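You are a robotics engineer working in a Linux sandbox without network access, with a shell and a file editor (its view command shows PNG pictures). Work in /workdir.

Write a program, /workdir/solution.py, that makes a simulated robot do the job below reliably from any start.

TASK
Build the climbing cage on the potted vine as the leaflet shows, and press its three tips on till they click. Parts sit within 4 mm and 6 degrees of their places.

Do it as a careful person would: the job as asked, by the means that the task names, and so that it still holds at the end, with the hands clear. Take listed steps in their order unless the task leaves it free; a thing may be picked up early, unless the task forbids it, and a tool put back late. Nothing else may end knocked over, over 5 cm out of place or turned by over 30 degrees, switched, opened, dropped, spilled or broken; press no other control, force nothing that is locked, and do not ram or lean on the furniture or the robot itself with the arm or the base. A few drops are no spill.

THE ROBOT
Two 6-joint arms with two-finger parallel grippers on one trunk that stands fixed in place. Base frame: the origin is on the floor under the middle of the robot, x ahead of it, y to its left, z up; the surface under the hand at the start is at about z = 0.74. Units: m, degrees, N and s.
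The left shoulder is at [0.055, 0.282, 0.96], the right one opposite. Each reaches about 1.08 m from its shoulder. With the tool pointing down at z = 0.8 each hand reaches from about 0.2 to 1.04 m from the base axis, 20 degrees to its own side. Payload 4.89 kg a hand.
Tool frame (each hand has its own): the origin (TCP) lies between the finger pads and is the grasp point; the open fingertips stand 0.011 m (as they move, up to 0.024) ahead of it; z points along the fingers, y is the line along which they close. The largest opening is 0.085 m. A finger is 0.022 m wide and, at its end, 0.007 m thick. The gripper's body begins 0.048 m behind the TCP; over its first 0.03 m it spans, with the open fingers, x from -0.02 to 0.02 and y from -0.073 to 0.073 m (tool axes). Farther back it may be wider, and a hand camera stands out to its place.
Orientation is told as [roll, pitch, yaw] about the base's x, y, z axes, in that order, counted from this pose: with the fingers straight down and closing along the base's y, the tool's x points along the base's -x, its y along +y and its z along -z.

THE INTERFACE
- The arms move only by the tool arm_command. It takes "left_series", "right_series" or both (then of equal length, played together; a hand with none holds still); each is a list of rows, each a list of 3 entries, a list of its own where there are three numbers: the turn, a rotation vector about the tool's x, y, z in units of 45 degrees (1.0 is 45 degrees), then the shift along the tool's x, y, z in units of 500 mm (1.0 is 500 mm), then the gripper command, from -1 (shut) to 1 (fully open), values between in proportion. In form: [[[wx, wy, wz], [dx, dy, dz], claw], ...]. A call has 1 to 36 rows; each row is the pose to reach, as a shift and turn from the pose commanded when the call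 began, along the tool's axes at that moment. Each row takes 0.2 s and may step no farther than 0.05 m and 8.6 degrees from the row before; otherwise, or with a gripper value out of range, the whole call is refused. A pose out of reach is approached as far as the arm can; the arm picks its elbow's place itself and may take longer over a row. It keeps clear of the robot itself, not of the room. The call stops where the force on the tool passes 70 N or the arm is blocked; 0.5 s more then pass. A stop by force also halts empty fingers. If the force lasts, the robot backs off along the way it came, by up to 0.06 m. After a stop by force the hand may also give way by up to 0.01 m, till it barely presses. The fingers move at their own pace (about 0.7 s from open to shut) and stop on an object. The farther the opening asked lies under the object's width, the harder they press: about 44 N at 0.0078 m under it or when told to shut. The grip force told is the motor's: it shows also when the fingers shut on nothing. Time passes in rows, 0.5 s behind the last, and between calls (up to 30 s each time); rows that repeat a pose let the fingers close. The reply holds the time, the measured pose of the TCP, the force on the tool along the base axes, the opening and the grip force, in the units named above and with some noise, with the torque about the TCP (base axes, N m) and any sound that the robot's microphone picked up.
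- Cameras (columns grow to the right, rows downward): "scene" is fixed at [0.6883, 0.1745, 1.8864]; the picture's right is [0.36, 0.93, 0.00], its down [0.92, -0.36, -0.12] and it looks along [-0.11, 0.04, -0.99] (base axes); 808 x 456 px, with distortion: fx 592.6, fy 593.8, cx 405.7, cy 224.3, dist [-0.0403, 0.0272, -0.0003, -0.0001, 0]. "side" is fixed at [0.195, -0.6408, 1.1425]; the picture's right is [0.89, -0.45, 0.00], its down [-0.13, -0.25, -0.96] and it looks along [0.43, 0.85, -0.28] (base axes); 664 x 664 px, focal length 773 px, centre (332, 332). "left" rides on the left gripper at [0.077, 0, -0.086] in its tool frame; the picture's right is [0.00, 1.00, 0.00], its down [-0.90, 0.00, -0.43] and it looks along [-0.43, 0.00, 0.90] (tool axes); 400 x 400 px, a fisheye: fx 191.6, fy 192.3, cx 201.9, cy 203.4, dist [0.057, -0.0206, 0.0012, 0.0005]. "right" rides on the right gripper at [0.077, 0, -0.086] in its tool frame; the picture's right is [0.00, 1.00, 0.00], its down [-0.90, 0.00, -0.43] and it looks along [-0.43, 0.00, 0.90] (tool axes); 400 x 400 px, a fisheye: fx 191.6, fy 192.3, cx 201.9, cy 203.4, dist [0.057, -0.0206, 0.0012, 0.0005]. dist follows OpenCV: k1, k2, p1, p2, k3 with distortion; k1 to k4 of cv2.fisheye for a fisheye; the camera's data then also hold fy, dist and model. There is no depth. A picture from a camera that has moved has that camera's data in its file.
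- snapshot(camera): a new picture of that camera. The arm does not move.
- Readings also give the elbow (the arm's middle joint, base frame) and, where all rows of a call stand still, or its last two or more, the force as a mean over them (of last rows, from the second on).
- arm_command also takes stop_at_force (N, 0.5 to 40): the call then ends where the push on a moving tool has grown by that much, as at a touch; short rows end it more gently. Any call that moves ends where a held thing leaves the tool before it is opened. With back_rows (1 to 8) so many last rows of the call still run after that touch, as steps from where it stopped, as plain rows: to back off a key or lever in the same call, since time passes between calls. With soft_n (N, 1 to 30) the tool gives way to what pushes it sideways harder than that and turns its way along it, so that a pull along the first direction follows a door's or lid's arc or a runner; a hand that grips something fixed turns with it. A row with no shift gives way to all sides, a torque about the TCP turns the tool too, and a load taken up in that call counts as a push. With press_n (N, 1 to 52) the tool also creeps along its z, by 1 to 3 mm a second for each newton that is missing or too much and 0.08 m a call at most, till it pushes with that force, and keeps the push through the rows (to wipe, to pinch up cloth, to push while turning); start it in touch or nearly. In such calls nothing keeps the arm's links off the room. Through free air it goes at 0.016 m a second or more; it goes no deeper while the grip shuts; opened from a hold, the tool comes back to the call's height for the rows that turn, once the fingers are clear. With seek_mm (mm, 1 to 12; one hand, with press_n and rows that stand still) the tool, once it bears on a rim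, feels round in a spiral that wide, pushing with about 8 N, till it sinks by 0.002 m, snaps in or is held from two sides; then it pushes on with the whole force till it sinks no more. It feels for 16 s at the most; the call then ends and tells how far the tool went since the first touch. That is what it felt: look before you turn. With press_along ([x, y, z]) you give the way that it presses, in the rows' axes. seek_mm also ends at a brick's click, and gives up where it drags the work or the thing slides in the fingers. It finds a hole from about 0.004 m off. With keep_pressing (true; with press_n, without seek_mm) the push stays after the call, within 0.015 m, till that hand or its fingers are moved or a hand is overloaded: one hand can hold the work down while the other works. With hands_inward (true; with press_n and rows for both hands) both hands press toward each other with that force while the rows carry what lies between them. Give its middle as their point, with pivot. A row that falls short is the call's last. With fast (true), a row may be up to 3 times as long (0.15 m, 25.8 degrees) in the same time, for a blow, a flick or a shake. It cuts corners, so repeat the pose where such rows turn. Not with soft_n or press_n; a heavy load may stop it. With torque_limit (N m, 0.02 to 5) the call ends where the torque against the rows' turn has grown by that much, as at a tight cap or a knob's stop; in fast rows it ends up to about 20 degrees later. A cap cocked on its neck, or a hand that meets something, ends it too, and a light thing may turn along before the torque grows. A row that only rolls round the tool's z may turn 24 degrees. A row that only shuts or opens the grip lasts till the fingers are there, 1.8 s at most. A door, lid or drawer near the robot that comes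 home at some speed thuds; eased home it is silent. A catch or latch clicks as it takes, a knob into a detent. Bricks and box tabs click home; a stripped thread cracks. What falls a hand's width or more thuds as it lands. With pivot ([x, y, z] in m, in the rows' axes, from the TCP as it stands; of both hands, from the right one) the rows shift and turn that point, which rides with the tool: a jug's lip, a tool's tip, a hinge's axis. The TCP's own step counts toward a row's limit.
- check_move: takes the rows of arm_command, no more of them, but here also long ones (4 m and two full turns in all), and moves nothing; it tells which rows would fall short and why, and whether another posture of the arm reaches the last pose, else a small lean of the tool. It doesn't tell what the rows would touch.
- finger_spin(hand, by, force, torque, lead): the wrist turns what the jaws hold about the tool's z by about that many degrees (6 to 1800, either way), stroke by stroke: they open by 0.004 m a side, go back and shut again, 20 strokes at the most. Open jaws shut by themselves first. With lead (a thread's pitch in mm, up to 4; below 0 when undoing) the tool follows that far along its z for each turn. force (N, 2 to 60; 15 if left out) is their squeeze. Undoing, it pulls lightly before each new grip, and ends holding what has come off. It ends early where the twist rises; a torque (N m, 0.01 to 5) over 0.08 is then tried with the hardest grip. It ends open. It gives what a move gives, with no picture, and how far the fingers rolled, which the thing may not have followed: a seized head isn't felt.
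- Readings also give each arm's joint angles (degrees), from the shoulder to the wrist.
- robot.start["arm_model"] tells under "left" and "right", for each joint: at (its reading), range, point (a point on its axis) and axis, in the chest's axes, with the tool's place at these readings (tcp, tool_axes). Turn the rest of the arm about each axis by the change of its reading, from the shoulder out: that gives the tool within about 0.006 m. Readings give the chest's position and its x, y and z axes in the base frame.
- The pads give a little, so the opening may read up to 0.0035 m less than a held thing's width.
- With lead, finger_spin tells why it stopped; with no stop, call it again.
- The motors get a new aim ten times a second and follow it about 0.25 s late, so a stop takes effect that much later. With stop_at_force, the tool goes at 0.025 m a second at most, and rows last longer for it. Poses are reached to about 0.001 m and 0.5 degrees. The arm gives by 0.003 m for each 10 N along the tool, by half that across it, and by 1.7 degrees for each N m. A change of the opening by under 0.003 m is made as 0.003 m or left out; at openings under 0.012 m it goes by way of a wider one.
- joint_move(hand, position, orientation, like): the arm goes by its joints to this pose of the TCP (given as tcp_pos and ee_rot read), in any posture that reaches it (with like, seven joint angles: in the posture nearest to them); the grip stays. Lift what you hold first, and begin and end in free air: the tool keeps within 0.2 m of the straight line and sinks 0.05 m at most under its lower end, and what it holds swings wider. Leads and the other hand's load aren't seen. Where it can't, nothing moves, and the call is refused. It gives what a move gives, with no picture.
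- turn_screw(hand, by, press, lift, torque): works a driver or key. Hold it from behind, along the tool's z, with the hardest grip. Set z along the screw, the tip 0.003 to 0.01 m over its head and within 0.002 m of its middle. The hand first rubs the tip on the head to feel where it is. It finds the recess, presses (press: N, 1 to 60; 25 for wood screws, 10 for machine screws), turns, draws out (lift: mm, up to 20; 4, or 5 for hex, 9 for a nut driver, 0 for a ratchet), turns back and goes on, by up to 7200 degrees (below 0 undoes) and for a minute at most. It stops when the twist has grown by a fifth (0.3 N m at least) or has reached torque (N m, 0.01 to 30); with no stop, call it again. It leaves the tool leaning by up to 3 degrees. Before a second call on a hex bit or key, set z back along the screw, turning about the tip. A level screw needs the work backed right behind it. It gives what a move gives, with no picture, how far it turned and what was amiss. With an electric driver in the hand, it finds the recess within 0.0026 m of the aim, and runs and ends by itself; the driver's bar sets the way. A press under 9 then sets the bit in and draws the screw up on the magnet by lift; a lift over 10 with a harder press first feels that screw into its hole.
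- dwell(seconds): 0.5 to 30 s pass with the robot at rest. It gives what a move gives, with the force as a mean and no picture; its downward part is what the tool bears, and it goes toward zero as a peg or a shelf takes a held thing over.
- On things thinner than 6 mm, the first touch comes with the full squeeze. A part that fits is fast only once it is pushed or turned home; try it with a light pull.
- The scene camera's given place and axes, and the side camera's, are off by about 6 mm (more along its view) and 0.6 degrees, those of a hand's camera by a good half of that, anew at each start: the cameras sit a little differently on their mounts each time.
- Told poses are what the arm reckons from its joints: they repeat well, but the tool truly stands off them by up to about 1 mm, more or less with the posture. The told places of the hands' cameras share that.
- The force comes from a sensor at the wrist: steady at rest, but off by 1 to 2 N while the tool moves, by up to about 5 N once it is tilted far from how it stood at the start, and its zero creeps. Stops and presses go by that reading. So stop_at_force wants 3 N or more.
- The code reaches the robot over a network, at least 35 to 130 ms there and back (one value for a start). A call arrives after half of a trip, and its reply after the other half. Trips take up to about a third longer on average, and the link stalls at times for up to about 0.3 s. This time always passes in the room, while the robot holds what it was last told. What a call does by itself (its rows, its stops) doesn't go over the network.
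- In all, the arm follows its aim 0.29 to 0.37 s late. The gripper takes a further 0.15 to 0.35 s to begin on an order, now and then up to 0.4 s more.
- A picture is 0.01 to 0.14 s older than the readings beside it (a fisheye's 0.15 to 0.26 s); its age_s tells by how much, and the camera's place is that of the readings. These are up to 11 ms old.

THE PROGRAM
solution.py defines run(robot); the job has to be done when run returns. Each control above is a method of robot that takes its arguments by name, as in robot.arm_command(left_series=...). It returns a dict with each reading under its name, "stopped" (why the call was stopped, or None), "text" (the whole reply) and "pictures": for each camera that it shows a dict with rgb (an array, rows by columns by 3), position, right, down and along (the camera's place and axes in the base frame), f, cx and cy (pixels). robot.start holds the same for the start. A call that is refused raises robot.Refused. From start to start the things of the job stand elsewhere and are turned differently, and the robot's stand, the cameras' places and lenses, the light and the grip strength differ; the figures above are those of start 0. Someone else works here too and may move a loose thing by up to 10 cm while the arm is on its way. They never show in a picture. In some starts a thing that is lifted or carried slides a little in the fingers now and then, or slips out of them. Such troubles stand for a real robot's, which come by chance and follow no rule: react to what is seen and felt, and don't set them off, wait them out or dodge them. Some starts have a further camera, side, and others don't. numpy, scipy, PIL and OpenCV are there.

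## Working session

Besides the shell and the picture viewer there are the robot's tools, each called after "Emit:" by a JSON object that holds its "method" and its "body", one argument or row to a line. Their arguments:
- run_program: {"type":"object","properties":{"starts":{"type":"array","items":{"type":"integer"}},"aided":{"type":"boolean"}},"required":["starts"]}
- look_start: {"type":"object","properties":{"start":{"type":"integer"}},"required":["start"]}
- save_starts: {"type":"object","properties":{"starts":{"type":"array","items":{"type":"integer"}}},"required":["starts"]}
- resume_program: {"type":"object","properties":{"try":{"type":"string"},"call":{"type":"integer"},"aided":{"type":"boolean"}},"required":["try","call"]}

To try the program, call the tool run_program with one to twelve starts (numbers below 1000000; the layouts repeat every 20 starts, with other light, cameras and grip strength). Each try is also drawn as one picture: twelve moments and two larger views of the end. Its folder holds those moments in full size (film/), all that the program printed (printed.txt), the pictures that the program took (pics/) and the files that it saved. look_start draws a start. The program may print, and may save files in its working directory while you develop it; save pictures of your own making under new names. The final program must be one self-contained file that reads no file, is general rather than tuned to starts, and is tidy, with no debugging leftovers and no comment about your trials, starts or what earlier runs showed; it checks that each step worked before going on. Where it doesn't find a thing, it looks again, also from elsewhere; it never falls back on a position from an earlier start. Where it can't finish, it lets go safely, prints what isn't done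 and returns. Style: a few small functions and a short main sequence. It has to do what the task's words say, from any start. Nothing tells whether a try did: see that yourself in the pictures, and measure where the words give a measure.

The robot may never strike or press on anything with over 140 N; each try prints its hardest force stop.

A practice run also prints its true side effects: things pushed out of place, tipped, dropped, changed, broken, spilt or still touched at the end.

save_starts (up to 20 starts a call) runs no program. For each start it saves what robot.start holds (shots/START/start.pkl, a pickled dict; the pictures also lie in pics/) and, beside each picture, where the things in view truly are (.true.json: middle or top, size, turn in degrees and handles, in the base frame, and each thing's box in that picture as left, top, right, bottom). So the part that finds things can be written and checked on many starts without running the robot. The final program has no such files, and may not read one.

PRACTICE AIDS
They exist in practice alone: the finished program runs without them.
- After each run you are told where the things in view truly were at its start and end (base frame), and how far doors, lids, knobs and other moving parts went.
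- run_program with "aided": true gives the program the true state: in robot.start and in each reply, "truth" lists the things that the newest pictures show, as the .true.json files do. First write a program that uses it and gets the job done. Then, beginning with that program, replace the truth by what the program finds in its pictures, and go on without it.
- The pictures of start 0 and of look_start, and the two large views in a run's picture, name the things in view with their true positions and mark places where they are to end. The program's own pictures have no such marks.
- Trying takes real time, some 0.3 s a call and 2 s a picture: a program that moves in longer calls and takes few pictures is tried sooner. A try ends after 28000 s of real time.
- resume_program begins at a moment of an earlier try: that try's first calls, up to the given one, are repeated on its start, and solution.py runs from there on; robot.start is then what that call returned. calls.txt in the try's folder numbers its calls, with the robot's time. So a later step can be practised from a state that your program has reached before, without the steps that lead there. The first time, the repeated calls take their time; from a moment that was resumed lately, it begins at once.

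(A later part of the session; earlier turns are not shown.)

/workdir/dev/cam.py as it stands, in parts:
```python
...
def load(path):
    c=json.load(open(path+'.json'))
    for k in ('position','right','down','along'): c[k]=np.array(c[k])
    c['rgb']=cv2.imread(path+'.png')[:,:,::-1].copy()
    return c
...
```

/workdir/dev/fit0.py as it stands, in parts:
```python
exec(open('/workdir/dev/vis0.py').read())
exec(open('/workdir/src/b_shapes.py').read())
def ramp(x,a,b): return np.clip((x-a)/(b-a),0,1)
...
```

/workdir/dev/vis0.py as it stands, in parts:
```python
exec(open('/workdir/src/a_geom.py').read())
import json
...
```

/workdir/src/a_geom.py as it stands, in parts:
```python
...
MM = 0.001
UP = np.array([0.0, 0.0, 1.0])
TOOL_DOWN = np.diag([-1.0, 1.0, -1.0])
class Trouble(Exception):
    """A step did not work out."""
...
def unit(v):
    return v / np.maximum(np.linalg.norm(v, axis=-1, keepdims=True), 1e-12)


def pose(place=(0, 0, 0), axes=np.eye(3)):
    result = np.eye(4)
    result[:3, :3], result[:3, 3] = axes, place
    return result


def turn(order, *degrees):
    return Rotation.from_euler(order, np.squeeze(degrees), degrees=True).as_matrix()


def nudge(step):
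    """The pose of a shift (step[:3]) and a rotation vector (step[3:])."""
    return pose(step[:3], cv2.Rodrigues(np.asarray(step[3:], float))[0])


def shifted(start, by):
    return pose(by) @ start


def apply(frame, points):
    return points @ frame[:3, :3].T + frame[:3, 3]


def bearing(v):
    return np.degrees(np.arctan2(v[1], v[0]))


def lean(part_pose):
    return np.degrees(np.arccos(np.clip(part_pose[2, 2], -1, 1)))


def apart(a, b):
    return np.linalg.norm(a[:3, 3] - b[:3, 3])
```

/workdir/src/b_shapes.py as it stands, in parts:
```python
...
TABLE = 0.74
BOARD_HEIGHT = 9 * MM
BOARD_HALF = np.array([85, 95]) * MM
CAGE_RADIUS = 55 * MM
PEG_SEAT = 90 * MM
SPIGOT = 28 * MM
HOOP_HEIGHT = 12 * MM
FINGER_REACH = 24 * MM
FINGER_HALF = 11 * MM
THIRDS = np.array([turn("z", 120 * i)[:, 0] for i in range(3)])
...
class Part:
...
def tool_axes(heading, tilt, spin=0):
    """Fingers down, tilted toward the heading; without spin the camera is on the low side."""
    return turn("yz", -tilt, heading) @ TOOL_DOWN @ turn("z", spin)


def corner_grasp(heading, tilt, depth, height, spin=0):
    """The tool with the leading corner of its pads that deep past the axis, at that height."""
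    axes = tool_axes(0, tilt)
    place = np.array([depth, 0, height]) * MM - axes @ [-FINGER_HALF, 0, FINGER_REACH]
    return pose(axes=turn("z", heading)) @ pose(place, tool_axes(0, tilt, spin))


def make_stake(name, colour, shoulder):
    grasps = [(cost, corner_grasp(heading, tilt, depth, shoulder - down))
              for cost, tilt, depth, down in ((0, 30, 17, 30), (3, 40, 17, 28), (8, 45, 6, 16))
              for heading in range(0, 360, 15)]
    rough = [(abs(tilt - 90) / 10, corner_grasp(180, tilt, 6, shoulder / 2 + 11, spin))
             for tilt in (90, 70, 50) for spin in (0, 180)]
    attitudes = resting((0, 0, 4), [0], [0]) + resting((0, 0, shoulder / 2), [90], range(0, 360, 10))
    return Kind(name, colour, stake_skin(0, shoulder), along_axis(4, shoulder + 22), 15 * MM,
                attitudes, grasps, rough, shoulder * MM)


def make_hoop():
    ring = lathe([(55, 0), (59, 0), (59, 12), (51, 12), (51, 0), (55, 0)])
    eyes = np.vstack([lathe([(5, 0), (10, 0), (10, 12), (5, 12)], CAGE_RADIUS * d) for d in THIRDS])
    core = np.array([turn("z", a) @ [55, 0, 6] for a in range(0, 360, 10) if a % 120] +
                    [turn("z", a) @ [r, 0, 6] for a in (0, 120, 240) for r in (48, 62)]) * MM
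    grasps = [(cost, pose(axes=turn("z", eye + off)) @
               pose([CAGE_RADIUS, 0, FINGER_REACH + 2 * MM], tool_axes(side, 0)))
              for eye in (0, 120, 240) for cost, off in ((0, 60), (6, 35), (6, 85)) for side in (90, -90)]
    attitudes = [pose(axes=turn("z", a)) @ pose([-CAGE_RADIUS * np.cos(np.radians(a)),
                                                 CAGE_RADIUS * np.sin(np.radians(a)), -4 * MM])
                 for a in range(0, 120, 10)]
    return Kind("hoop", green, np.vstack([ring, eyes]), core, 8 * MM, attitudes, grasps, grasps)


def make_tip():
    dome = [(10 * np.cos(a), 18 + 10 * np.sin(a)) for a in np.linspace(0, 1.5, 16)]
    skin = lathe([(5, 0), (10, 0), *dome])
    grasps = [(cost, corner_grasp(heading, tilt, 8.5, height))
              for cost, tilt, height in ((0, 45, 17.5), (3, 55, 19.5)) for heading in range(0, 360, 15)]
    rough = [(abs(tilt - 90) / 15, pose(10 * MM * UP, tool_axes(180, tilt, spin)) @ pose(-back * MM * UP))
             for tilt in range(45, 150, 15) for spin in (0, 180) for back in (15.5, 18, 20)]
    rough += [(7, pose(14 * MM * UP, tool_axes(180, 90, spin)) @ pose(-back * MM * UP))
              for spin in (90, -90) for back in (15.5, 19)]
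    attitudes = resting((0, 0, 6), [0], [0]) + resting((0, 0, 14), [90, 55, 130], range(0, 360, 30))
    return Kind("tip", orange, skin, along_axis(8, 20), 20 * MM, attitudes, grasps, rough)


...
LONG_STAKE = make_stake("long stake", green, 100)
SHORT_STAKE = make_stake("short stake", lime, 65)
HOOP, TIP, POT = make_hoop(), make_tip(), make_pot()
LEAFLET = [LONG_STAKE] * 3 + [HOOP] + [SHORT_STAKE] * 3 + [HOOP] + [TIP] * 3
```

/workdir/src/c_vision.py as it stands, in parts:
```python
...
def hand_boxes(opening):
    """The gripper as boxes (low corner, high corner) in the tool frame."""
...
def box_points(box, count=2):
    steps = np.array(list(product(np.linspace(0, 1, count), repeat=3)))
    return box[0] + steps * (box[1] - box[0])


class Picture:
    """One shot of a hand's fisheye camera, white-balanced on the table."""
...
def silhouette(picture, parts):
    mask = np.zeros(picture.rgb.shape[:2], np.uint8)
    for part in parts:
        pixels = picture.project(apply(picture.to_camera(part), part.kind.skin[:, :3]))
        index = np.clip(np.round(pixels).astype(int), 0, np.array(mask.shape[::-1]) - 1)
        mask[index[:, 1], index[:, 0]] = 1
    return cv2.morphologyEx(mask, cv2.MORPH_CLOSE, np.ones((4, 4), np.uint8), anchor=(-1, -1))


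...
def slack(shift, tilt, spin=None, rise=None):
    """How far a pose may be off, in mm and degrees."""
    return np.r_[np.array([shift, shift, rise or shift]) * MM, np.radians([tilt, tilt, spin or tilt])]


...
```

```bash
cd /workdir; python3 - <<'E'
s=open('src/b_shapes.py').read()
s=s.replace('''def corner_grasp(heading, tilt, depth, height, spin=0):
    """The tool with the leading corner of its pads that deep past the axis, at that height."""
    axes = tool_axes(0, tilt)
    place = np.array([depth, 0, height]) * MM - axes @ [-FINGER_HALF, 0, FINGER_REACH]
    return pose(axes=turn("z", heading)) @ pose(place, tool_axes(0, tilt, spin))
''','''def slant_grasps(*choices):
    """From all round the part: the leading corner of the pads that deep past its axis, at that height."""
    return [(cost, spun(heading) @ pose(np.array([depth, 0, height]) * MM, tool_axes(0, tilt))
             @ pose([FINGER_HALF, 0, -FINGER_REACH]))
            for cost, tilt, depth, height in choices for heading in range(0, 360, 15)]


def top_grasps(height, depths, tilts, spins, cost=0):
    """On a lying part: the fingertips that deep past the point of its axis at that height."""
    return [(cost + abs(tilt - 90) / 15 + depths[0] - depth,
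             pose(height * MM * UP, tool_axes(0, tilt, spin)) @ pose((depth * MM - FINGER_REACH) * UP))
            for tilt in tilts for spin in spins for depth in depths]
''')
s=s.replace('''    grasps = [(cost, corner_grasp(heading, tilt, depth, shoulder - down))
              for cost, tilt, depth, down in ((0, 30, 17, 30), (3, 40, 17, 28), (8, 45, 6, 16))
              for heading in range(0, 360, 15)]
    rough = [(abs(tilt - 90) / 10, corner_grasp(180, tilt, 6, shoulder / 2 + 11, spin))
             for tilt in (90, 70, 50) for spin in (0, 180)]
''','''    grasps = slant_grasps((0, 30, 17, shoulder - 30), (3, 40, 17, shoulder - 28), (12, 45, 6, shoulder - 16))
    rough = top_grasps(shoulder / 2 + 5, (6, 4), range(45, 150, 15), (0, 180))
''')
s=s.replace('''    grasps = [(cost, corner_grasp(heading, tilt, 8.5, height))
              for cost, tilt, height in ((0, 45, 17.5), (3, 55, 19.5)) for heading in range(0, 360, 15)]
    rough = [(abs(tilt - 90) / 15, pose(10 * MM * UP, tool_axes(180, tilt, spin)) @ pose(-back * MM * UP))
             for tilt in range(45, 150, 15) for spin in (0, 180) for back in (15.5, 18, 20)]
    rough += [(7, pose(14 * MM * UP, tool_axes(180, 90, spin)) @ pose(-back * MM * UP))
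              for spin in (90, -90) for back in (15.5, 19)]
''','''    grasps = slant_grasps((0, 45, 8.5, 17.5), (3, 55, 8.5, 19.5))
    rough = top_grasps(10, (8, 6, 4), range(45, 150, 15), (0, 180)) + top_grasps(14, (8, 5), [90], (90, -90), 7)
''')
s=s.replace('''pose(axes=turn("z", eye + off)) @
               pose([CAGE_RADIUS''','''spun(eye + off) @ pose([CAGE_RADIUS''')
s=s.replace('''    attitudes = [pose(axes=turn("z", a)) @ pose([-CAGE_RADIUS * np.cos(np.radians(a)),
                                                 CAGE_RADIUS * np.sin(np.radians(a)), -4 * MM])
                 for a in range(0, 120, 10)]
''','''    attitudes = [pose([-CAGE_RADIUS, 0, -4 * MM]) @ spun(a) for a in range(0, 120, 10)]
''')
open('src/b_shapes.py','w').write(s)
s=open('src/a_geom.py').read()
s=s.replace('''def nudge(step)''','''def spun(degrees):
    return pose(axes=turn("z", degrees))


def nudge(step)''')
s=s.replace('''def lean(part''','''def wrapped(degrees, period=360):
    return (degrees + period / 2) % period - period / 2


def lean(part''')
open('src/a_geom.py','w').write(s)
s=open('src/c_vision.py').read()
s=s.replace("np.ones((4, 4), np.uint8), anchor=(-1, -1))","np.ones((5, 5), np.uint8))")
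open('src/c_vision.py','w').write(s)
E
cat > src/d_arm.py <<'E'

# ---------------------------------------------------------------- the hands

WIDE = 85 * MM
SHELF = (0.70, 1.32)        # no part of an arm goes both beyond this x and above this z


class Hand:
    def __init__(self, robot, name):
        self.robot, self.name, self.reply = robot, name, robot.start
        self.side = 1 if name == "left" else -1
        self.base = np.add(robot.start["chest position"], robot.start["arm_model"][name]["point"][0])
        self.rest = pose([0.40, 0.09 + 0.42 * self.side, 1.08], tool_axes(0, 0))
        self.mount = np.eye(4)
        self.opening = WIDE
        self.load = None

    def read(self, what):
        return np.array(self.reply[f"{self.name}_{what}"])

    @property
    def tool(self):
        return pose(self.read("tcp_pos"), turn("xyz", self.read("ee_rot")) @ TOOL_DOWN)

    def posture(self, tool):
        """For a tool pose: points of the wrist and forearm, the arm's stretch, its heading, the wrist's roll."""
        wrist = tool[:3, 3] - 0.242 * tool[:3, 2]
        out = (wrist - self.base)[:2]
        heading = bearing(out) + self.side * np.degrees(np.arcsin(0.134 / max(np.linalg.norm(out), 0.135)))
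        normal = turn("z", heading)[:, 1]
        forward = unit(np.cross(tool[:3, 2], normal))
        knuckle = wrist - 0.1 * forward
        reach = knuckle + self.side * 0.134 * normal - self.base
        stretch = np.linalg.norm(reach)
        elbow = reach / 2 + np.cross(unit(reach), normal) * np.sqrt(max(0.409 ** 2 - stretch ** 2 / 4, 0))
        forearm = self.base + reach + np.outer([0, 0.2, 0.4, 0.6], elbow - reach)
        roll = bearing([-tool[:3, 0] @ forward, tool[:3, 1] @ forward])
        return np.vstack([wrist, knuckle, forearm]), stretch, heading, -roll

    def line(self, start, end, step=30 * MM):
        """Poses from start to end; the hand turns the way that keeps the wrist's roll in range."""
        ends = []
        for tool in (start, end):
            swing = Rotation.align_vectors([tool[:3, 2]], [-UP])[0]
            _, _, heading, roll = self.posture(tool)
            yaw = heading + roll + wrapped(bearing(swing.inv().apply(-tool[:3, 0])) - heading - roll)
            ends.append(np.r_[tool[:3, 3], swing.as_rotvec(degrees=True), yaw])
        change = ends[1] - ends[0]
        count = int(max(apart(start, end) / step, (np.linalg.norm(change[3:6]) + abs(change[6])) / 7)) + 1
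        return [pose(x[:3], Rotation.from_rotvec(x[3:6], degrees=True).as_matrix() @ tool_axes(x[6], 0))
                for x in np.linspace(*ends, count + 1)[1:]]

    def follow(self, path, **options):
        """Runs along the poses; tells whether the hand got there unstopped."""
        claw = float(np.clip(2 * self.opening / WIDE - 1, -1, 1))
        size = 36 if "stop_at_force" in options else 22
        for first in range(0, len(path), size):
            steps = [np.linalg.inv(self.tool) @ goal for goal in path[first:first + size]]
            rows = [[(Rotation.from_matrix(s[:3, :3]).as_rotvec(degrees=True) / 45).tolist(),
                     (s[:3, 3] / 0.5).tolist(), claw] for s in steps]
            self.reply = self.robot.arm_command(**{f"{self.name}_series": rows}, **options)
            if self.reply["stopped"]:
                return False
        return True

    def move(self, *goals, step=30 * MM):
        path = [self.tool]
        for goal in goals:
            path += self.line(path[-1], goal, step)
        if not self.follow(path[1:]) or apart(self.tool, goals[-1]) > 8 * MM:
            raise Trouble(f"the {self.name} hand did not get there: {self.reply['stopped']}")

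    def feel(self, goal, force, step=1.2 * MM):
        """Creeps toward the goal till it meets that force; tells how far it stayed short."""
        self.follow(self.line(self.tool, goal, step), stop_at_force=force)
        return apart(self.tool, goal)

    def grip(self, opening):
        self.opening = opening
        rows = [[[0, 0, 0], [0, 0, 0], 2 * opening / WIDE - 1]]
        self.reply = self.robot.arm_command(**{f"{self.name}_series": rows})

    def look(self):
        self.reply = self.robot.dwell(seconds=0.5)
        return Picture(self, self.robot.snapshot(camera=self.name)["pictures"][self.name])


# ---------------------------------------------------------------- what stands where

class Bench:
    """What is known of the table."""

    def __init__(self, robot):
        self.hands = [Hand(robot, "left"), Hand(robot, "right")]
        self.pot = None
        self.board = None
        self.loose = []
        self.mounted = []       # (post, part) in the leaflet's order; hoops have no post

    def cage(self):
        return [self.pot] + [part for _, part in self.mounted] if self.pot else []

    def floor(self, points):
        """The height of the table or the stake board under the points."""
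        if self.board is None:
            return TABLE
        local = apply(np.linalg.inv(self.board), points)
        return self.board[2, 3] - BOARD_HEIGHT * (abs(local[:, :2]) > BOARD_HALF + 3 * MM).any(1)

    def obstacles(self, but=()):
        """Everything in the way, as balls (x, y, z, radius)."""
        groups = [(apply(part.pose, part.kind.core), part.kind.width / 2 + MM)
                  for part in self.loose + self.cage() if part not in but]
        if self.pot:
            wall = [turn("z", a) @ [r, 0, z] for a in range(0, 360, 10) for r, z in ((66, 78), (64, 60), (58, 30))]
            soil = [turn("z", a) @ [r, 0, 68] for a in range(0, 360, 20) for r in (20, 40, 55)]
            leaves = [turn("z", a) @ [r, 0, z] for a in (60, 180, 300) for r, z in ((38, 130), (15, 152))]
            groups += [(apply(self.pot.pose, np.array(points) * MM), radius * MM)
                       for points, radius in ((wall + soil, 9), (leaves, 18))]
        if self.board is not None:
            pegs = np.array(list(product((0, 58), (-62, 0, 62), (5, 14)))) * MM
            groups.append((apply(self.board, pegs), 5 * MM))
        return np.vstack([np.zeros((0, 4))] + [np.c_[points, np.full(len(points), r)] for points, r in groups])

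    def carriers(self, kind, post):
        """The parts whose spigots take the next part of that kind."""
        if kind is LONG_STAKE:
            return [self.pot]
        tops = {p: part for p, part in self.mounted if part.kind.shoulder}
        return [tops[p] for p in range(3)] if kind is HOOP else [tops[post]]

    def seat(self, kind, post):
        """Where that part belongs, and how far the spigots stand above that."""
        if kind is LONG_STAKE:
            return self.pot.pose @ pose(CAGE_RADIUS * THIRDS[post] + PEG_SEAT * UP), SPIGOT
        tops = np.array([apply(s.pose, (s.kind.shoulder + 22 * MM) * UP) for s in self.carriers(kind, post)])
        middle = tops.mean(0) - 22 * MM * UP
        if kind is not HOOP:
            return pose(middle + HOOP_HEIGHT * UP), SPIGOT - HOOP_HEIGHT
        around = np.sum(((tops - middle) @ [1, 1j, 0]) / (THIRDS @ [1, 1j, 0]))
        return pose(middle) @ spun(np.degrees(np.angle(around))), SPIGOT


class Space:
    """Judges poses of one hand, opened so far, against what is on the bench."""

    def __init__(self, bench, hand, opening, but=(), load=None):
        self.bench, self.hand, self.load = bench, hand, load
        self.balls = bench.obstacles(but)
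        self.boxes = hand_boxes(opening)
        self.corners = np.vstack([box_points(box, 3) for box in self.boxes])

    def room(self, tool):
        """The least distance to anything in the way; negative if the pose can't be had."""
        joints, stretch, _, roll = self.hand.posture(tool)
        corners = apply(tool, self.corners)
        if (not 0.2 < stretch < 0.795 or abs(roll) > 163 or lean(tool) < 115
                or np.any((joints[:, 0] + 0.06 > SHELF[0]) & (joints[:, 2] + 0.06 > SHELF[1]))
                or np.any(corners[:, 2] < self.bench.floor(corners) + 0.3 * MM)
                or joints[:, 2].min() < TABLE + 0.1 or joints[:, 0].max() > 0.86):
            return -1.0
        if not len(self.balls):
            return 1.0
        local = apply(np.linalg.inv(tool), self.balls[:, :3])[:, None]
        outside = np.maximum(np.maximum(self.boxes[:, 0] - local, local - self.boxes[:, 1]), 0)
        gaps = [np.linalg.norm(outside, axis=-1), np.linalg.norm(self.balls[:, None, :3] - joints, axis=-1) - 0.065]
        if self.load:
            core = apply(tool @ self.load.pose, self.load.kind.core)
            gaps.append(np.linalg.norm(self.balls[:, None, :3] - core, axis=-1) - self.load.kind.width / 2)
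        return np.min(np.hstack(gaps).min(1) - self.balls[:, 3])

    def merit(self, *tools):
        """Higher for poses with more room and an easier posture; -inf if one of them can't be had."""
        room = 1.0
        for tool in tools:
            room = min(room, self.room(tool))
            if room < MM:
                return -np.inf
        _, stretch, _, roll = self.hand.posture(tools[0])
        return min(room / MM, 14) - abs(roll) / 40 - 60 * max(stretch - 0.72, 0)


def travel(bench, hand, goal):
    """Takes the hand to the goal, straight if the way is free, else over the top or round the front."""
    space, start = Space(bench, hand, hand.opening, load=hand.load), hand.tool
    needed = min(15 * MM, 0.8 * space.room(start), 0.8 * space.room(goal))
    low = min(start[2, 3], goal[2, 3])
    routes = [[]] + [[shifted(end, [-back * (end[0, 3] > 0.38), 0, max(height - end[2, 3], 0)]) for end in (start, goal)]
                     for back in (0, 0.07, 0.15) for height in np.arange(low + 0.04, max(1.19, low + 0.05), 0.04)]

    def room_along(route):
        stops = [start, *route, goal]
        return min(space.room(tool) for a, b in zip(stops, stops[1:]) for tool in hand.line(a, b, 15 * MM))

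    rooms = []
    for route in routes:
        rooms.append(room_along(route))
        if rooms[-1] >= needed and rooms[-1] > 0:
            break
    if max(rooms) < min(0, needed):
        raise Trouble(f"no free way for the {hand.name} hand")
    hand.move(*routes[int(np.argmax(rooms))], goal)


def park(bench, hand):
    if apart(hand.tool, hand.rest) > 10 * MM:
        travel(bench, hand, hand.rest)


def make_way(bench, hand):
    """Parks the other hand."""
    park(bench, next(other for other in bench.hands if other is not hand))

E
cat > src/e_look.py <<'E'

# ---------------------------------------------------------------- looking round

CAMERA_PLACE = np.array([0.077, 0, -0.086])
CAMERA_AXIS = np.array([-0.43, 0, 0.90])
WHOLE_TABLE = ((0.56, 0.2), (0.32, 0.58))
STOCK = {LONG_STAKE: 3, SHORT_STAKE: 3, HOOP: 2, TIP: 3}


def look_at(bench, hand, target, sights, distance, count=None):
    """Pictures of the target from each sight (turn from the arm's heading, tilt) that is free."""
    make_way(bench, hand)
    if hand.opening < WIDE:
        hand.grip(WIDE)
    space, pictures = Space(bench, hand, WIDE), []
    heading = hand.posture(pose(target, TOOL_DOWN))[2]
    for swing, tilt in sights:
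        axes = tool_axes(heading + swing, tilt)
        tools = (pose(target - axes @ (d * CAMERA_AXIS + CAMERA_PLACE), axes) for d in distance + np.arange(0, 0.15, 0.02))
        tool = next((tool for tool in tools if space.room(tool) > 20 * MM and tool[2, 3] > TABLE + 0.07), None)
        if tool is not None and len(pictures) != count:
            travel(bench, hand, tool)
            pictures.append(hand.look())
    return pictures


def locate_pot(bench):
    """Finds the pot from high up, with whatever is mounted on it."""
    pictures = []
    for hand in bench.hands:
        make_way(bench, hand)
        hand.grip(WIDE)
        for across in (0.17, 0.02):
            hand.move(pose([0.47, 0.16 + hand.side * across, 1.11], tool_axes(0, 0)))
            pictures.append(hand.look())
    found = find(POT, pictures, TABLE + 85 * MM, (0.56, 0.17), (0.28, 0.33), 1)
    if not found:
        raise Trouble("the potted vine is not to be seen")
    bench.pot = found[0]


def take_stock(bench, kinds):
    """Finds the loose parts of these kinds anew, all over the table."""
    pictures = {}
    for hand in bench.hands:
        targets = [np.array([0.60, bench.pot.pose[1, 3] + hand.side * across, TABLE]) for across in (0.16, 0.38)]
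        pictures[hand] = [picture for target, swing in zip(targets, (25, -25))
                          for picture in look_at(bench, hand, target, [(-hand.side * swing, 10)], 0.33)]
    left, right = bench.hands
    bench.loose = [part for part in bench.loose if part.kind not in kinds]
    for kind in kinds:
        missing = STOCK[kind] - sum(part.kind is kind for _, part in bench.mounted)
        bench.loose += find(kind, pictures[left if kind is HOOP else right], TABLE + 13 * MM, *WHOLE_TABLE, missing)


def calibrate(bench, hand, parts):
    """Finds how the camera sits on the hand by looking at the same parts from several sides."""
    target = np.mean([part.middle for part in parts], 0)
    sights = [(-70, 0), (-20, 30), (0, -20), (30, 30), (80, 0)]
    pictures = look_at(bench, hand, target, sights, 0.19)
    fit(parts, pictures, slack(10, 5), (12, 8, 6, 4, 3, 2, 2), calibrate=hand)
    if len(pictures) < 4 or min(part.match for part in parts) < 0.55:
        hand.mount = np.eye(4)
        raise Trouble(f"the {hand.name} camera's views don't agree")


def locate_board(bench):
    """The stake board lies under the two rows of stakes."""
    long, short = (np.mean([p.pose[:3, 3] for p in bench.loose if p.kind is kind], 0) for kind in (LONG_STAKE, SHORT_STAKE))
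    bench.board = pose([*short[:2], (long[2] + short[2]) / 2]) @ spun(bearing(long - short))


def get_ready(bench):
    left, right = bench.hands
    for hand in bench.hands:
        hand.move(hand.rest)
    locate_pot(bench)
    take_stock(bench, list(STOCK))
    calibrate(bench, right, [part for part in bench.loose if part.kind.shoulder])
    calibrate(bench, left, sorted((p for p in bench.loose if p.kind is HOOP), key=lambda p: p.middle[1])[:1])
    locate_board(bench)
    pictures = look_at(bench, right, bench.pot.middle, [(-35, 15), (35, 15), (0, 15)], 0.19, 2)
    fit([bench.pot], pictures, slack(10, 0.01, 10, 3))


def inspect(bench, hand, part):
    """Looks at a loose part from close by and gives its exact pose."""
    sights = [(-40, 12), (40, 12), (0, 0), (-80, 0), (80, 0)]
    pictures = look_at(bench, hand, part.middle, sights, 0.17, 2)
    found = find(part.kind, pictures, TABLE + 13 * MM, part.middle[:2], (0.09, 0.09), 3, 10)
    found = [p for p in found if np.linalg.norm(p.middle - part.middle) < 25 * MM and p.match > 0.55]
    if not found:
        raise Trouble(f"the {part.kind.name} is not where it was")
    part.pose, part.match = found[0].pose, found[0].match
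    return pictures

E
cat > src/f_task.py <<'E'

# ---------------------------------------------------------------- taking and placing

def backed(tool, distance):
    return tool @ pose(-distance * UP)


def keel_down(part):
    """A round part's pose, spun so that its x axis points as far down as it can."""
    if part.kind is HOOP or lean(part.pose) < 10:
        return part.pose
    return part.pose @ spun(bearing(-part.pose[2, :2]))


def span(kind, grasp):
    """How wide the part is between the pads."""
    return 28 * MM if abs(grasp[2, 1]) > 0.7 else kind.width


def best_goal(bench, hand, kind, grasp, goals, rise):
    """The best of the goal poses for a part held so: (merit, goal)."""
    space = Space(bench, hand, span(kind, grasp) + 10 * MM)
    tools = [goal @ grasp for goal in goals]
    merits = [space.merit(tool, shifted(tool, rise * UP), backed(tool, 50 * MM)) for tool in tools]
    return max(merits), goals[int(np.argmax(merits))]


def best_grasp(bench, hand, part, grasps, goals):
    """The grasp that has the most room both here and at one of the goals, or None."""
    options, start = [], keel_down(part)
    for cost, grasp in grasps:
        space, tool = Space(bench, hand, span(part.kind, grasp) + 12 * MM, [part]), start @ grasp
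        options.append((space.merit(tool, backed(tool, 50 * MM), shifted(tool, 40 * MM * UP)) - cost, grasp))
    options = sorted((o for o in options if o[0] > -np.inf), key=lambda o: -o[0])[:8]
    options = [(merit + best_goal(bench, hand, part.kind, grasp, goals, 70 * MM)[0], grasp) for merit, grasp in options]
    merit, grasp = max(options, key=lambda o: o[0], default=(-np.inf, None))
    return grasp if merit > -np.inf else None


def pick_up(bench, hand, part, grasp, pictures):
    tool, width = keel_down(part) @ grasp, span(part.kind, grasp)
    hand.opening = width + 12 * MM
    travel(bench, hand, backed(tool, 50 * MM))
    picture = hand.look()
    seen = Part(part.kind, part.pose)
    fit([seen], [picture], slack(1.5, 2), (4, 3, 2))
    if seen.match < 0.45 or np.linalg.norm(seen.middle - part.middle) > 3 * MM:
        raise Trouble(f"the {part.kind.name} is not where it was")
    hand.move(backed(tool, 25 * MM), step=10 * MM)
    if hand.feel(tool, 6, 2 * MM) > 4 * MM:
        raise Trouble(f"something is in the way of the fingers at the {part.kind.name}")
    held = np.linalg.inv(hand.tool) @ keel_down(part)
    hand.grip(0)
    if abs(hand.read("finger_gap") - width) > 3.5 * MM:
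        raise Trouble(f"the fingers missed the {part.kind.name}")
    bench.loose.remove(part)
    part.pose, part.held, hand.load = held, True, part
    hand.move(shifted(hand.tool, 25 * MM * UP), step=4 * MM)
    hand.move(shifted(hand.tool, 25 * MM * UP), step=10 * MM)
    check_load(hand, hand.look())


def check_load(hand, picture, others=()):
    """Sees how the part sits in the fingers now."""
    part = hand.load
    if hand.read("finger_gap") < part.kind.width - 4 * MM:
        raise Trouble(f"the {part.kind.name} slipped out")
    fit([part], [picture], slack(1.5, 2), (6, 4, 3, 2, 2), others)


def let_go(hand):
    """Opens the fingers a little and draws them back; gives the part that was held."""
    part, hand.load = hand.load, None
    part.pose, part.held = hand.tool @ part.pose, False
    hand.grip(float(hand.read("finger_gap")) + 10 * MM)
    hand.move(backed(hand.tool, 50 * MM), step=8 * MM)
    return part


def free_spots(bench, hand, kind):
    """Poses for laying a part on the bare table in front, the way that suits mounting it."""
    balls, spots = bench.obstacles(), []
    size = np.ptp(kind.core, axis=0).max() / 2 + 50 * MM
    for x, across in product((0.40, 0.34), (0.12, 0.2, 0.28, 0.36)):
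        place = np.array([x, hand.base[1] - hand.side * across, TABLE])
        if np.linalg.norm(balls[:, :2] - place[:2], axis=1).min() > size and bench.floor(place[None] + [size, 0, 0]) < TABLE + 5 * MM:
            spots.append(place)
    lying, rest = (0, 0) if kind is HOOP else (90, kind.width / 2)
    return [pose(place + (rest + drop) * UP, turn("yz", lying, heading)) @ pose(-kind.core.mean(0)[2] * UP * (kind is not HOOP))
            for place in spots[:2] for drop in (1.5 * MM, 6 * MM) for heading in (0, 60, -60)]


def lay_down(bench, hand):
    part = hand.load
    spots = free_spots(bench, hand, part.kind)
    low = [spot for spot in spots if spot[2, 3] < spots[0][2, 3] + MM]
    grasp = np.linalg.inv(part.pose)
    merit, spot = best_goal(bench, hand, part.kind, grasp, low, 50 * MM)
    if merit == -np.inf:
        merit, spot = best_goal(bench, hand, part.kind, grasp, spots, 50 * MM)
    travel(bench, hand, shifted(spot @ grasp, 30 * MM * UP))
    hand.feel(shifted(spot @ grasp, -1.5 * MM * UP), 4)
    bench.loose.append(let_go(hand))


def seats(bench, kind, post):
    return [bench.seat(kind, post)[0] @ spun(a) for a in range(0, 360, 120 if kind is HOOP else 15)]


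def next_post(bench, hand, kind):
    """The farthest post that still lacks such a part."""
    if kind is HOOP:
        return None
    free = set(range(3)) - {post for post, part in bench.mounted if part.kind is kind}
    return max(free, key=lambda post: np.linalg.norm(bench.seat(kind, post)[0][:3, 3] - hand.base))


def fetch(bench, kind):
    """Takes a part of the kind in a grasp fit for mounting it, after laying it elsewhere if need be."""
    parts = sorted((p for p in bench.loose if p.kind is kind), key=lambda p: p.middle[1])
    if not parts:
        raise Trouble(f"no {kind.name} is to be seen")
    part = parts[0]
    hand = bench.hands[int(part.middle[1] < bench.pot.middle[1])]
    for _ in range(3):
        pictures = inspect(bench, hand, part)
        grasp = best_grasp(bench, hand, part, kind.grasps, seats(bench, kind, next_post(bench, hand, kind)))
        if grasp is not None:
            pick_up(bench, hand, part, grasp, pictures)
            return hand
        grasp = best_grasp(bench, hand, part, kind.rough_grasps, free_spots(bench, hand, kind))
        if grasp is None:
            break
        pick_up(bench, hand, part, grasp, pictures)
        lay_down(bench, hand)
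    raise Trouble(f"there is no room to take the {kind.name}")


def line_up(bench, hand, post):
    """Brings the held part right over its spigots; gives the tool's pose for the part seated."""
    part, pictures = hand.load, []
    seat, standing = bench.seat(part.kind, post)
    merit, goal = best_goal(bench, hand, part.kind, np.linalg.inv(part.pose), seats(bench, part.kind, post), 70 * MM)
    if merit == -np.inf:
        raise Trouble(f"there is no room to mount the {part.kind.name}")
    spin = np.linalg.inv(seat) @ goal
    for above in (40 * MM, 12 * MM):
        tool = shifted(seat @ spin @ np.linalg.inv(part.pose), (standing + above) * UP)
        travel(bench, hand, tool) if not pictures else hand.move(tool, step=8 * MM)
        pictures.append(hand.look())
        check_load(hand, pictures[-1], bench.cage())
        carriers = bench.carriers(part.kind, post)
        fit(carriers, pictures, slack(2, 0.01, 2, 0.5) if carriers == [bench.pot] else slack(2, 1, 1, 0.5), (6, 4, 3, 2, 2),
            [p for p in bench.cage() + [part] if p not in carriers])
        seat, _ = bench.seat(part.kind, post)
    tool = seat @ spin @ np.linalg.inv(part.pose)
    hand.move(shifted(tool, (standing + 6 * MM) * UP), step=3 * MM)
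    hand.move(shifted(tool, (standing + 3 * MM) * UP), step=3 * MM)
    return tool


def mount(bench, hand):
    kind = hand.load.kind
    post = next_post(bench, hand, kind)
    tool = line_up(bench, hand, post)
    short = hand.feel(shifted(tool, -2 * MM * UP), 5)
    if kind is TIP:
        hand.feel(shifted(tool, -8 * MM * UP), 35, 0.5 * MM)
    part = let_go(hand)
    bench.mounted.append((post, part))
    fit([part], [hand.look()], slack(3, 3), (6, 4, 3, 2, 2), bench.cage()[:-1])


def run(robot):
    bench = Bench(robot)
    get_ready(bench)
    for kind in LEAFLET:
        mount(bench, fetch(bench, kind))
    for hand in bench.hands:
        park(bench, hand)
E
cat > dev/dbg.py <<'E'

# ======== debugging hooks (not part of the final program)
import pickle, sys, traceback, time as _time
np.set_printoptions(precision=1,suppress=True,linewidth=200)
_log=open('log.txt','w'); _pics=[]; _state={}
def L(*a): print(*a,file=_log,flush=True)
def _d(p):
    return f"{p.kind.name}{'*' if p.held else ''} {p.pose[:3,3]*1e3} lean {lean(p.pose):.1f}/{bearing(p.pose[:3,2]):.0f} x{bearing(p.pose[:3,0]):.1f} m{p.match:.2f}/{p.edges}"
_follow=Hand.follow
def follow(s,path,**o):
    r=_follow(s,path,**o); e=s.tool@np.linalg.inv(path[-1])
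    snd=[l for l in s.reply['text'].split('\n') if not l.startswith(('time','left','right','chest','stopped'))]
    L(f"  t{s.reply['time']} {s.name[0]} n{len(path)} {o or ''} at {s.tool[:3,3]*1e3} err {(s.tool[:3,3]-path[-1][:3,3])*1e3} F{s.read('ft_force')} gap {s.read('finger_gap')*1e3:.1f} j6 {s.read('joint angles')[6]:.0f}/{s.posture(s.tool)[3]:.0f}",(s.reply['stopped'] or '')[:90],snd or '')
    return r
Hand.follow=follow
_grip=Hand.grip
def grip(s,o):
    _grip(s,o); L(f"  grip {o*1e3:.0f} gap {s.read('finger_gap')*1e3:.1f} F{s.read('ft_force')}")
Hand.grip=grip
_pinit=Picture.__init__
def pinit(s,hand,data):
    _pinit(s,hand,data); s.no=len(_pics)
    _pics.append(dict(name=hand.name,tool=hand.tool,gap=float(hand.read('finger_gap')),data={k:v for k,v in data.items()},mount=hand.mount.copy(),t=hand.reply['time']))
    with open(f'p{s.no:03d}.pkl','wb') as f: pickle.dump(_pics[-1],f)
Picture.__init__=pinit
_fit=fit; _quiet=[0]; _fits=[]
def fit(parts,pictures,*a,**k):
    before=[p.pose.copy() for p in parts]; r=_fit(parts,pictures,*a,**k)
    if not _quiet[0]:
        oth=a[2] if len(a)>2 else k.get('others',())
        _fits.append(dict(pics=[p.no for p in pictures],parts=[(p.kind.name,p.held,b,p.pose.copy()) for p,b in zip(parts,before)],others=[(p.kind.name,p.held,p.pose.copy()) for p in oth]))
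        for p,b in zip(parts,before): L(f' fit#{len(_fits)-1}',[q.no for q in pictures],_d(p),'moved',(p.pose[:3,3]-b[:3,3])*1e3,f"{np.degrees(np.arccos(min(1,p.pose[:3,2]@b[:3,2]))):.1f}deg")
        if k.get('calibrate'): m=k['calibrate'].mount; L(' mount',m[:3,3]*1e3,Rotation.from_matrix(m[:3,:3]).as_rotvec(degrees=True))
    return r
_find=find
def find(kind,pictures,*a,**k):
    _quiet[0]+=1
    try: r=_find(kind,pictures,*a,**k)
    finally: _quiet[0]-=1
    _fits.append(dict(pics=[p.no for p in pictures],parts=[(p.kind.name,p.held,p.pose.copy(),p.pose.copy()) for p in r],others=[]))
    L(f' find#{len(_fits)-1}',kind.name,[q.no for q in pictures],'; '.join(_d(p) for p in r)); return r
def _wrap(name):
    f=globals()[name]
    def g(*a,**k):
        L('==',name,*[x.name if isinstance(x,(Kind,Hand)) else _d(x) for x in a if isinstance(x,(Kind,Hand,Part))])
        if a and isinstance(a[0],Bench): _state['bench']=a[0]
        try: return f(*a,**k)
        except Trouble as e:
            if not getattr(e,'said',0): L('!! TROUBLE',name,e); _state.setdefault('tr',[]).append(str(e)); e.said=1
            raise
    globals()[name]=g
for _n in ('get_ready','locate_pot','take_stock','calibrate','fetch','inspect','pick_up','lay_down','mount','line_up','let_go','recover','press_home','check_seat','find_cage'):
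    if _n in globals(): _wrap(_n)
_run=run
def run(robot):
    try: _run(robot)
    except Exception: L(traceback.format_exc()); print(traceback.format_exc()[-600:])
    finally:
        pickle.dump(_fits,open('fits.pkl','wb')); print('troubles',_state.get('tr'),'mounted',len(_state['bench'].mounted),'pics',len(_pics),'cpu',round(_time.process_time()))
E
cat > dev/mk.sh <<'E'
#!/bin/bash
cd /workdir; cat src/[a-z]_*.py > solution.py
[ "$1" != final ] && cat dev/dbg.py >> solution.py
python3 -c "import solution" && wc -l solution.py
E
chmod +x dev/mk.sh; dev/mk.sh; python3 - <<'E'
import pickle,os,sys; os.chdir('/tmp'); sys.path.insert(0,'/workdir')
from solution import *
class R: start=pickle.load(open('/workdir/shots/0/start.pkl','rb'))
for n in ('left','right'):
    h=Hand(R,n); print(h.posture(h.tool),h.read('joint angles'),h.read('elbow')); print(h.posture(pose(h.tool[:3,3],tool_axes(50,0)))[1:])
E
```

```text
986 solution.py
(array([[0.5, 0.3, 1.4],
       [0.4, 0.3, 1.4],
       [0.4, 0.4, 1.4],
       [0.3, 0.4, 1.4],
       [0.2, 0.4, 1.4],
       [0.1, 0.4, 1.4]]), np.float64(0.5216413025366105), np.float64(-1.9975652442881326), np.float64(1.8975623562446386)) [  2.   -7.6   0.  100.7  93.3  90.    1.9] [0.  0.4 1.4]
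(np.float64(0.5220438450348933), np.float64(-1.9957270561042932), np.float64(51.99572705610429))
(array([[ 0.5, -0.2,  1.3],
       [ 0.4, -0.2,  1.3],
       [ 0.4, -0.4,  1.3],
       [ 0.4, -0.4,  1.3],
       [ 0.3, -0.4,  1.3],
       [ 0.2, -0.4,  1.3]]), np.float64(0.5319225783301749), np.float64(9.765248767264307), np.float64(-9.765248767264309)) [ 9.8  0.8  0.  98.8 99.5 90.   9.8] [ 0.1 -0.4  1.4]
(np.float64(0.5319225783301749), np.float64(9.765248767264307), np.float64(40.2347512327357))
```

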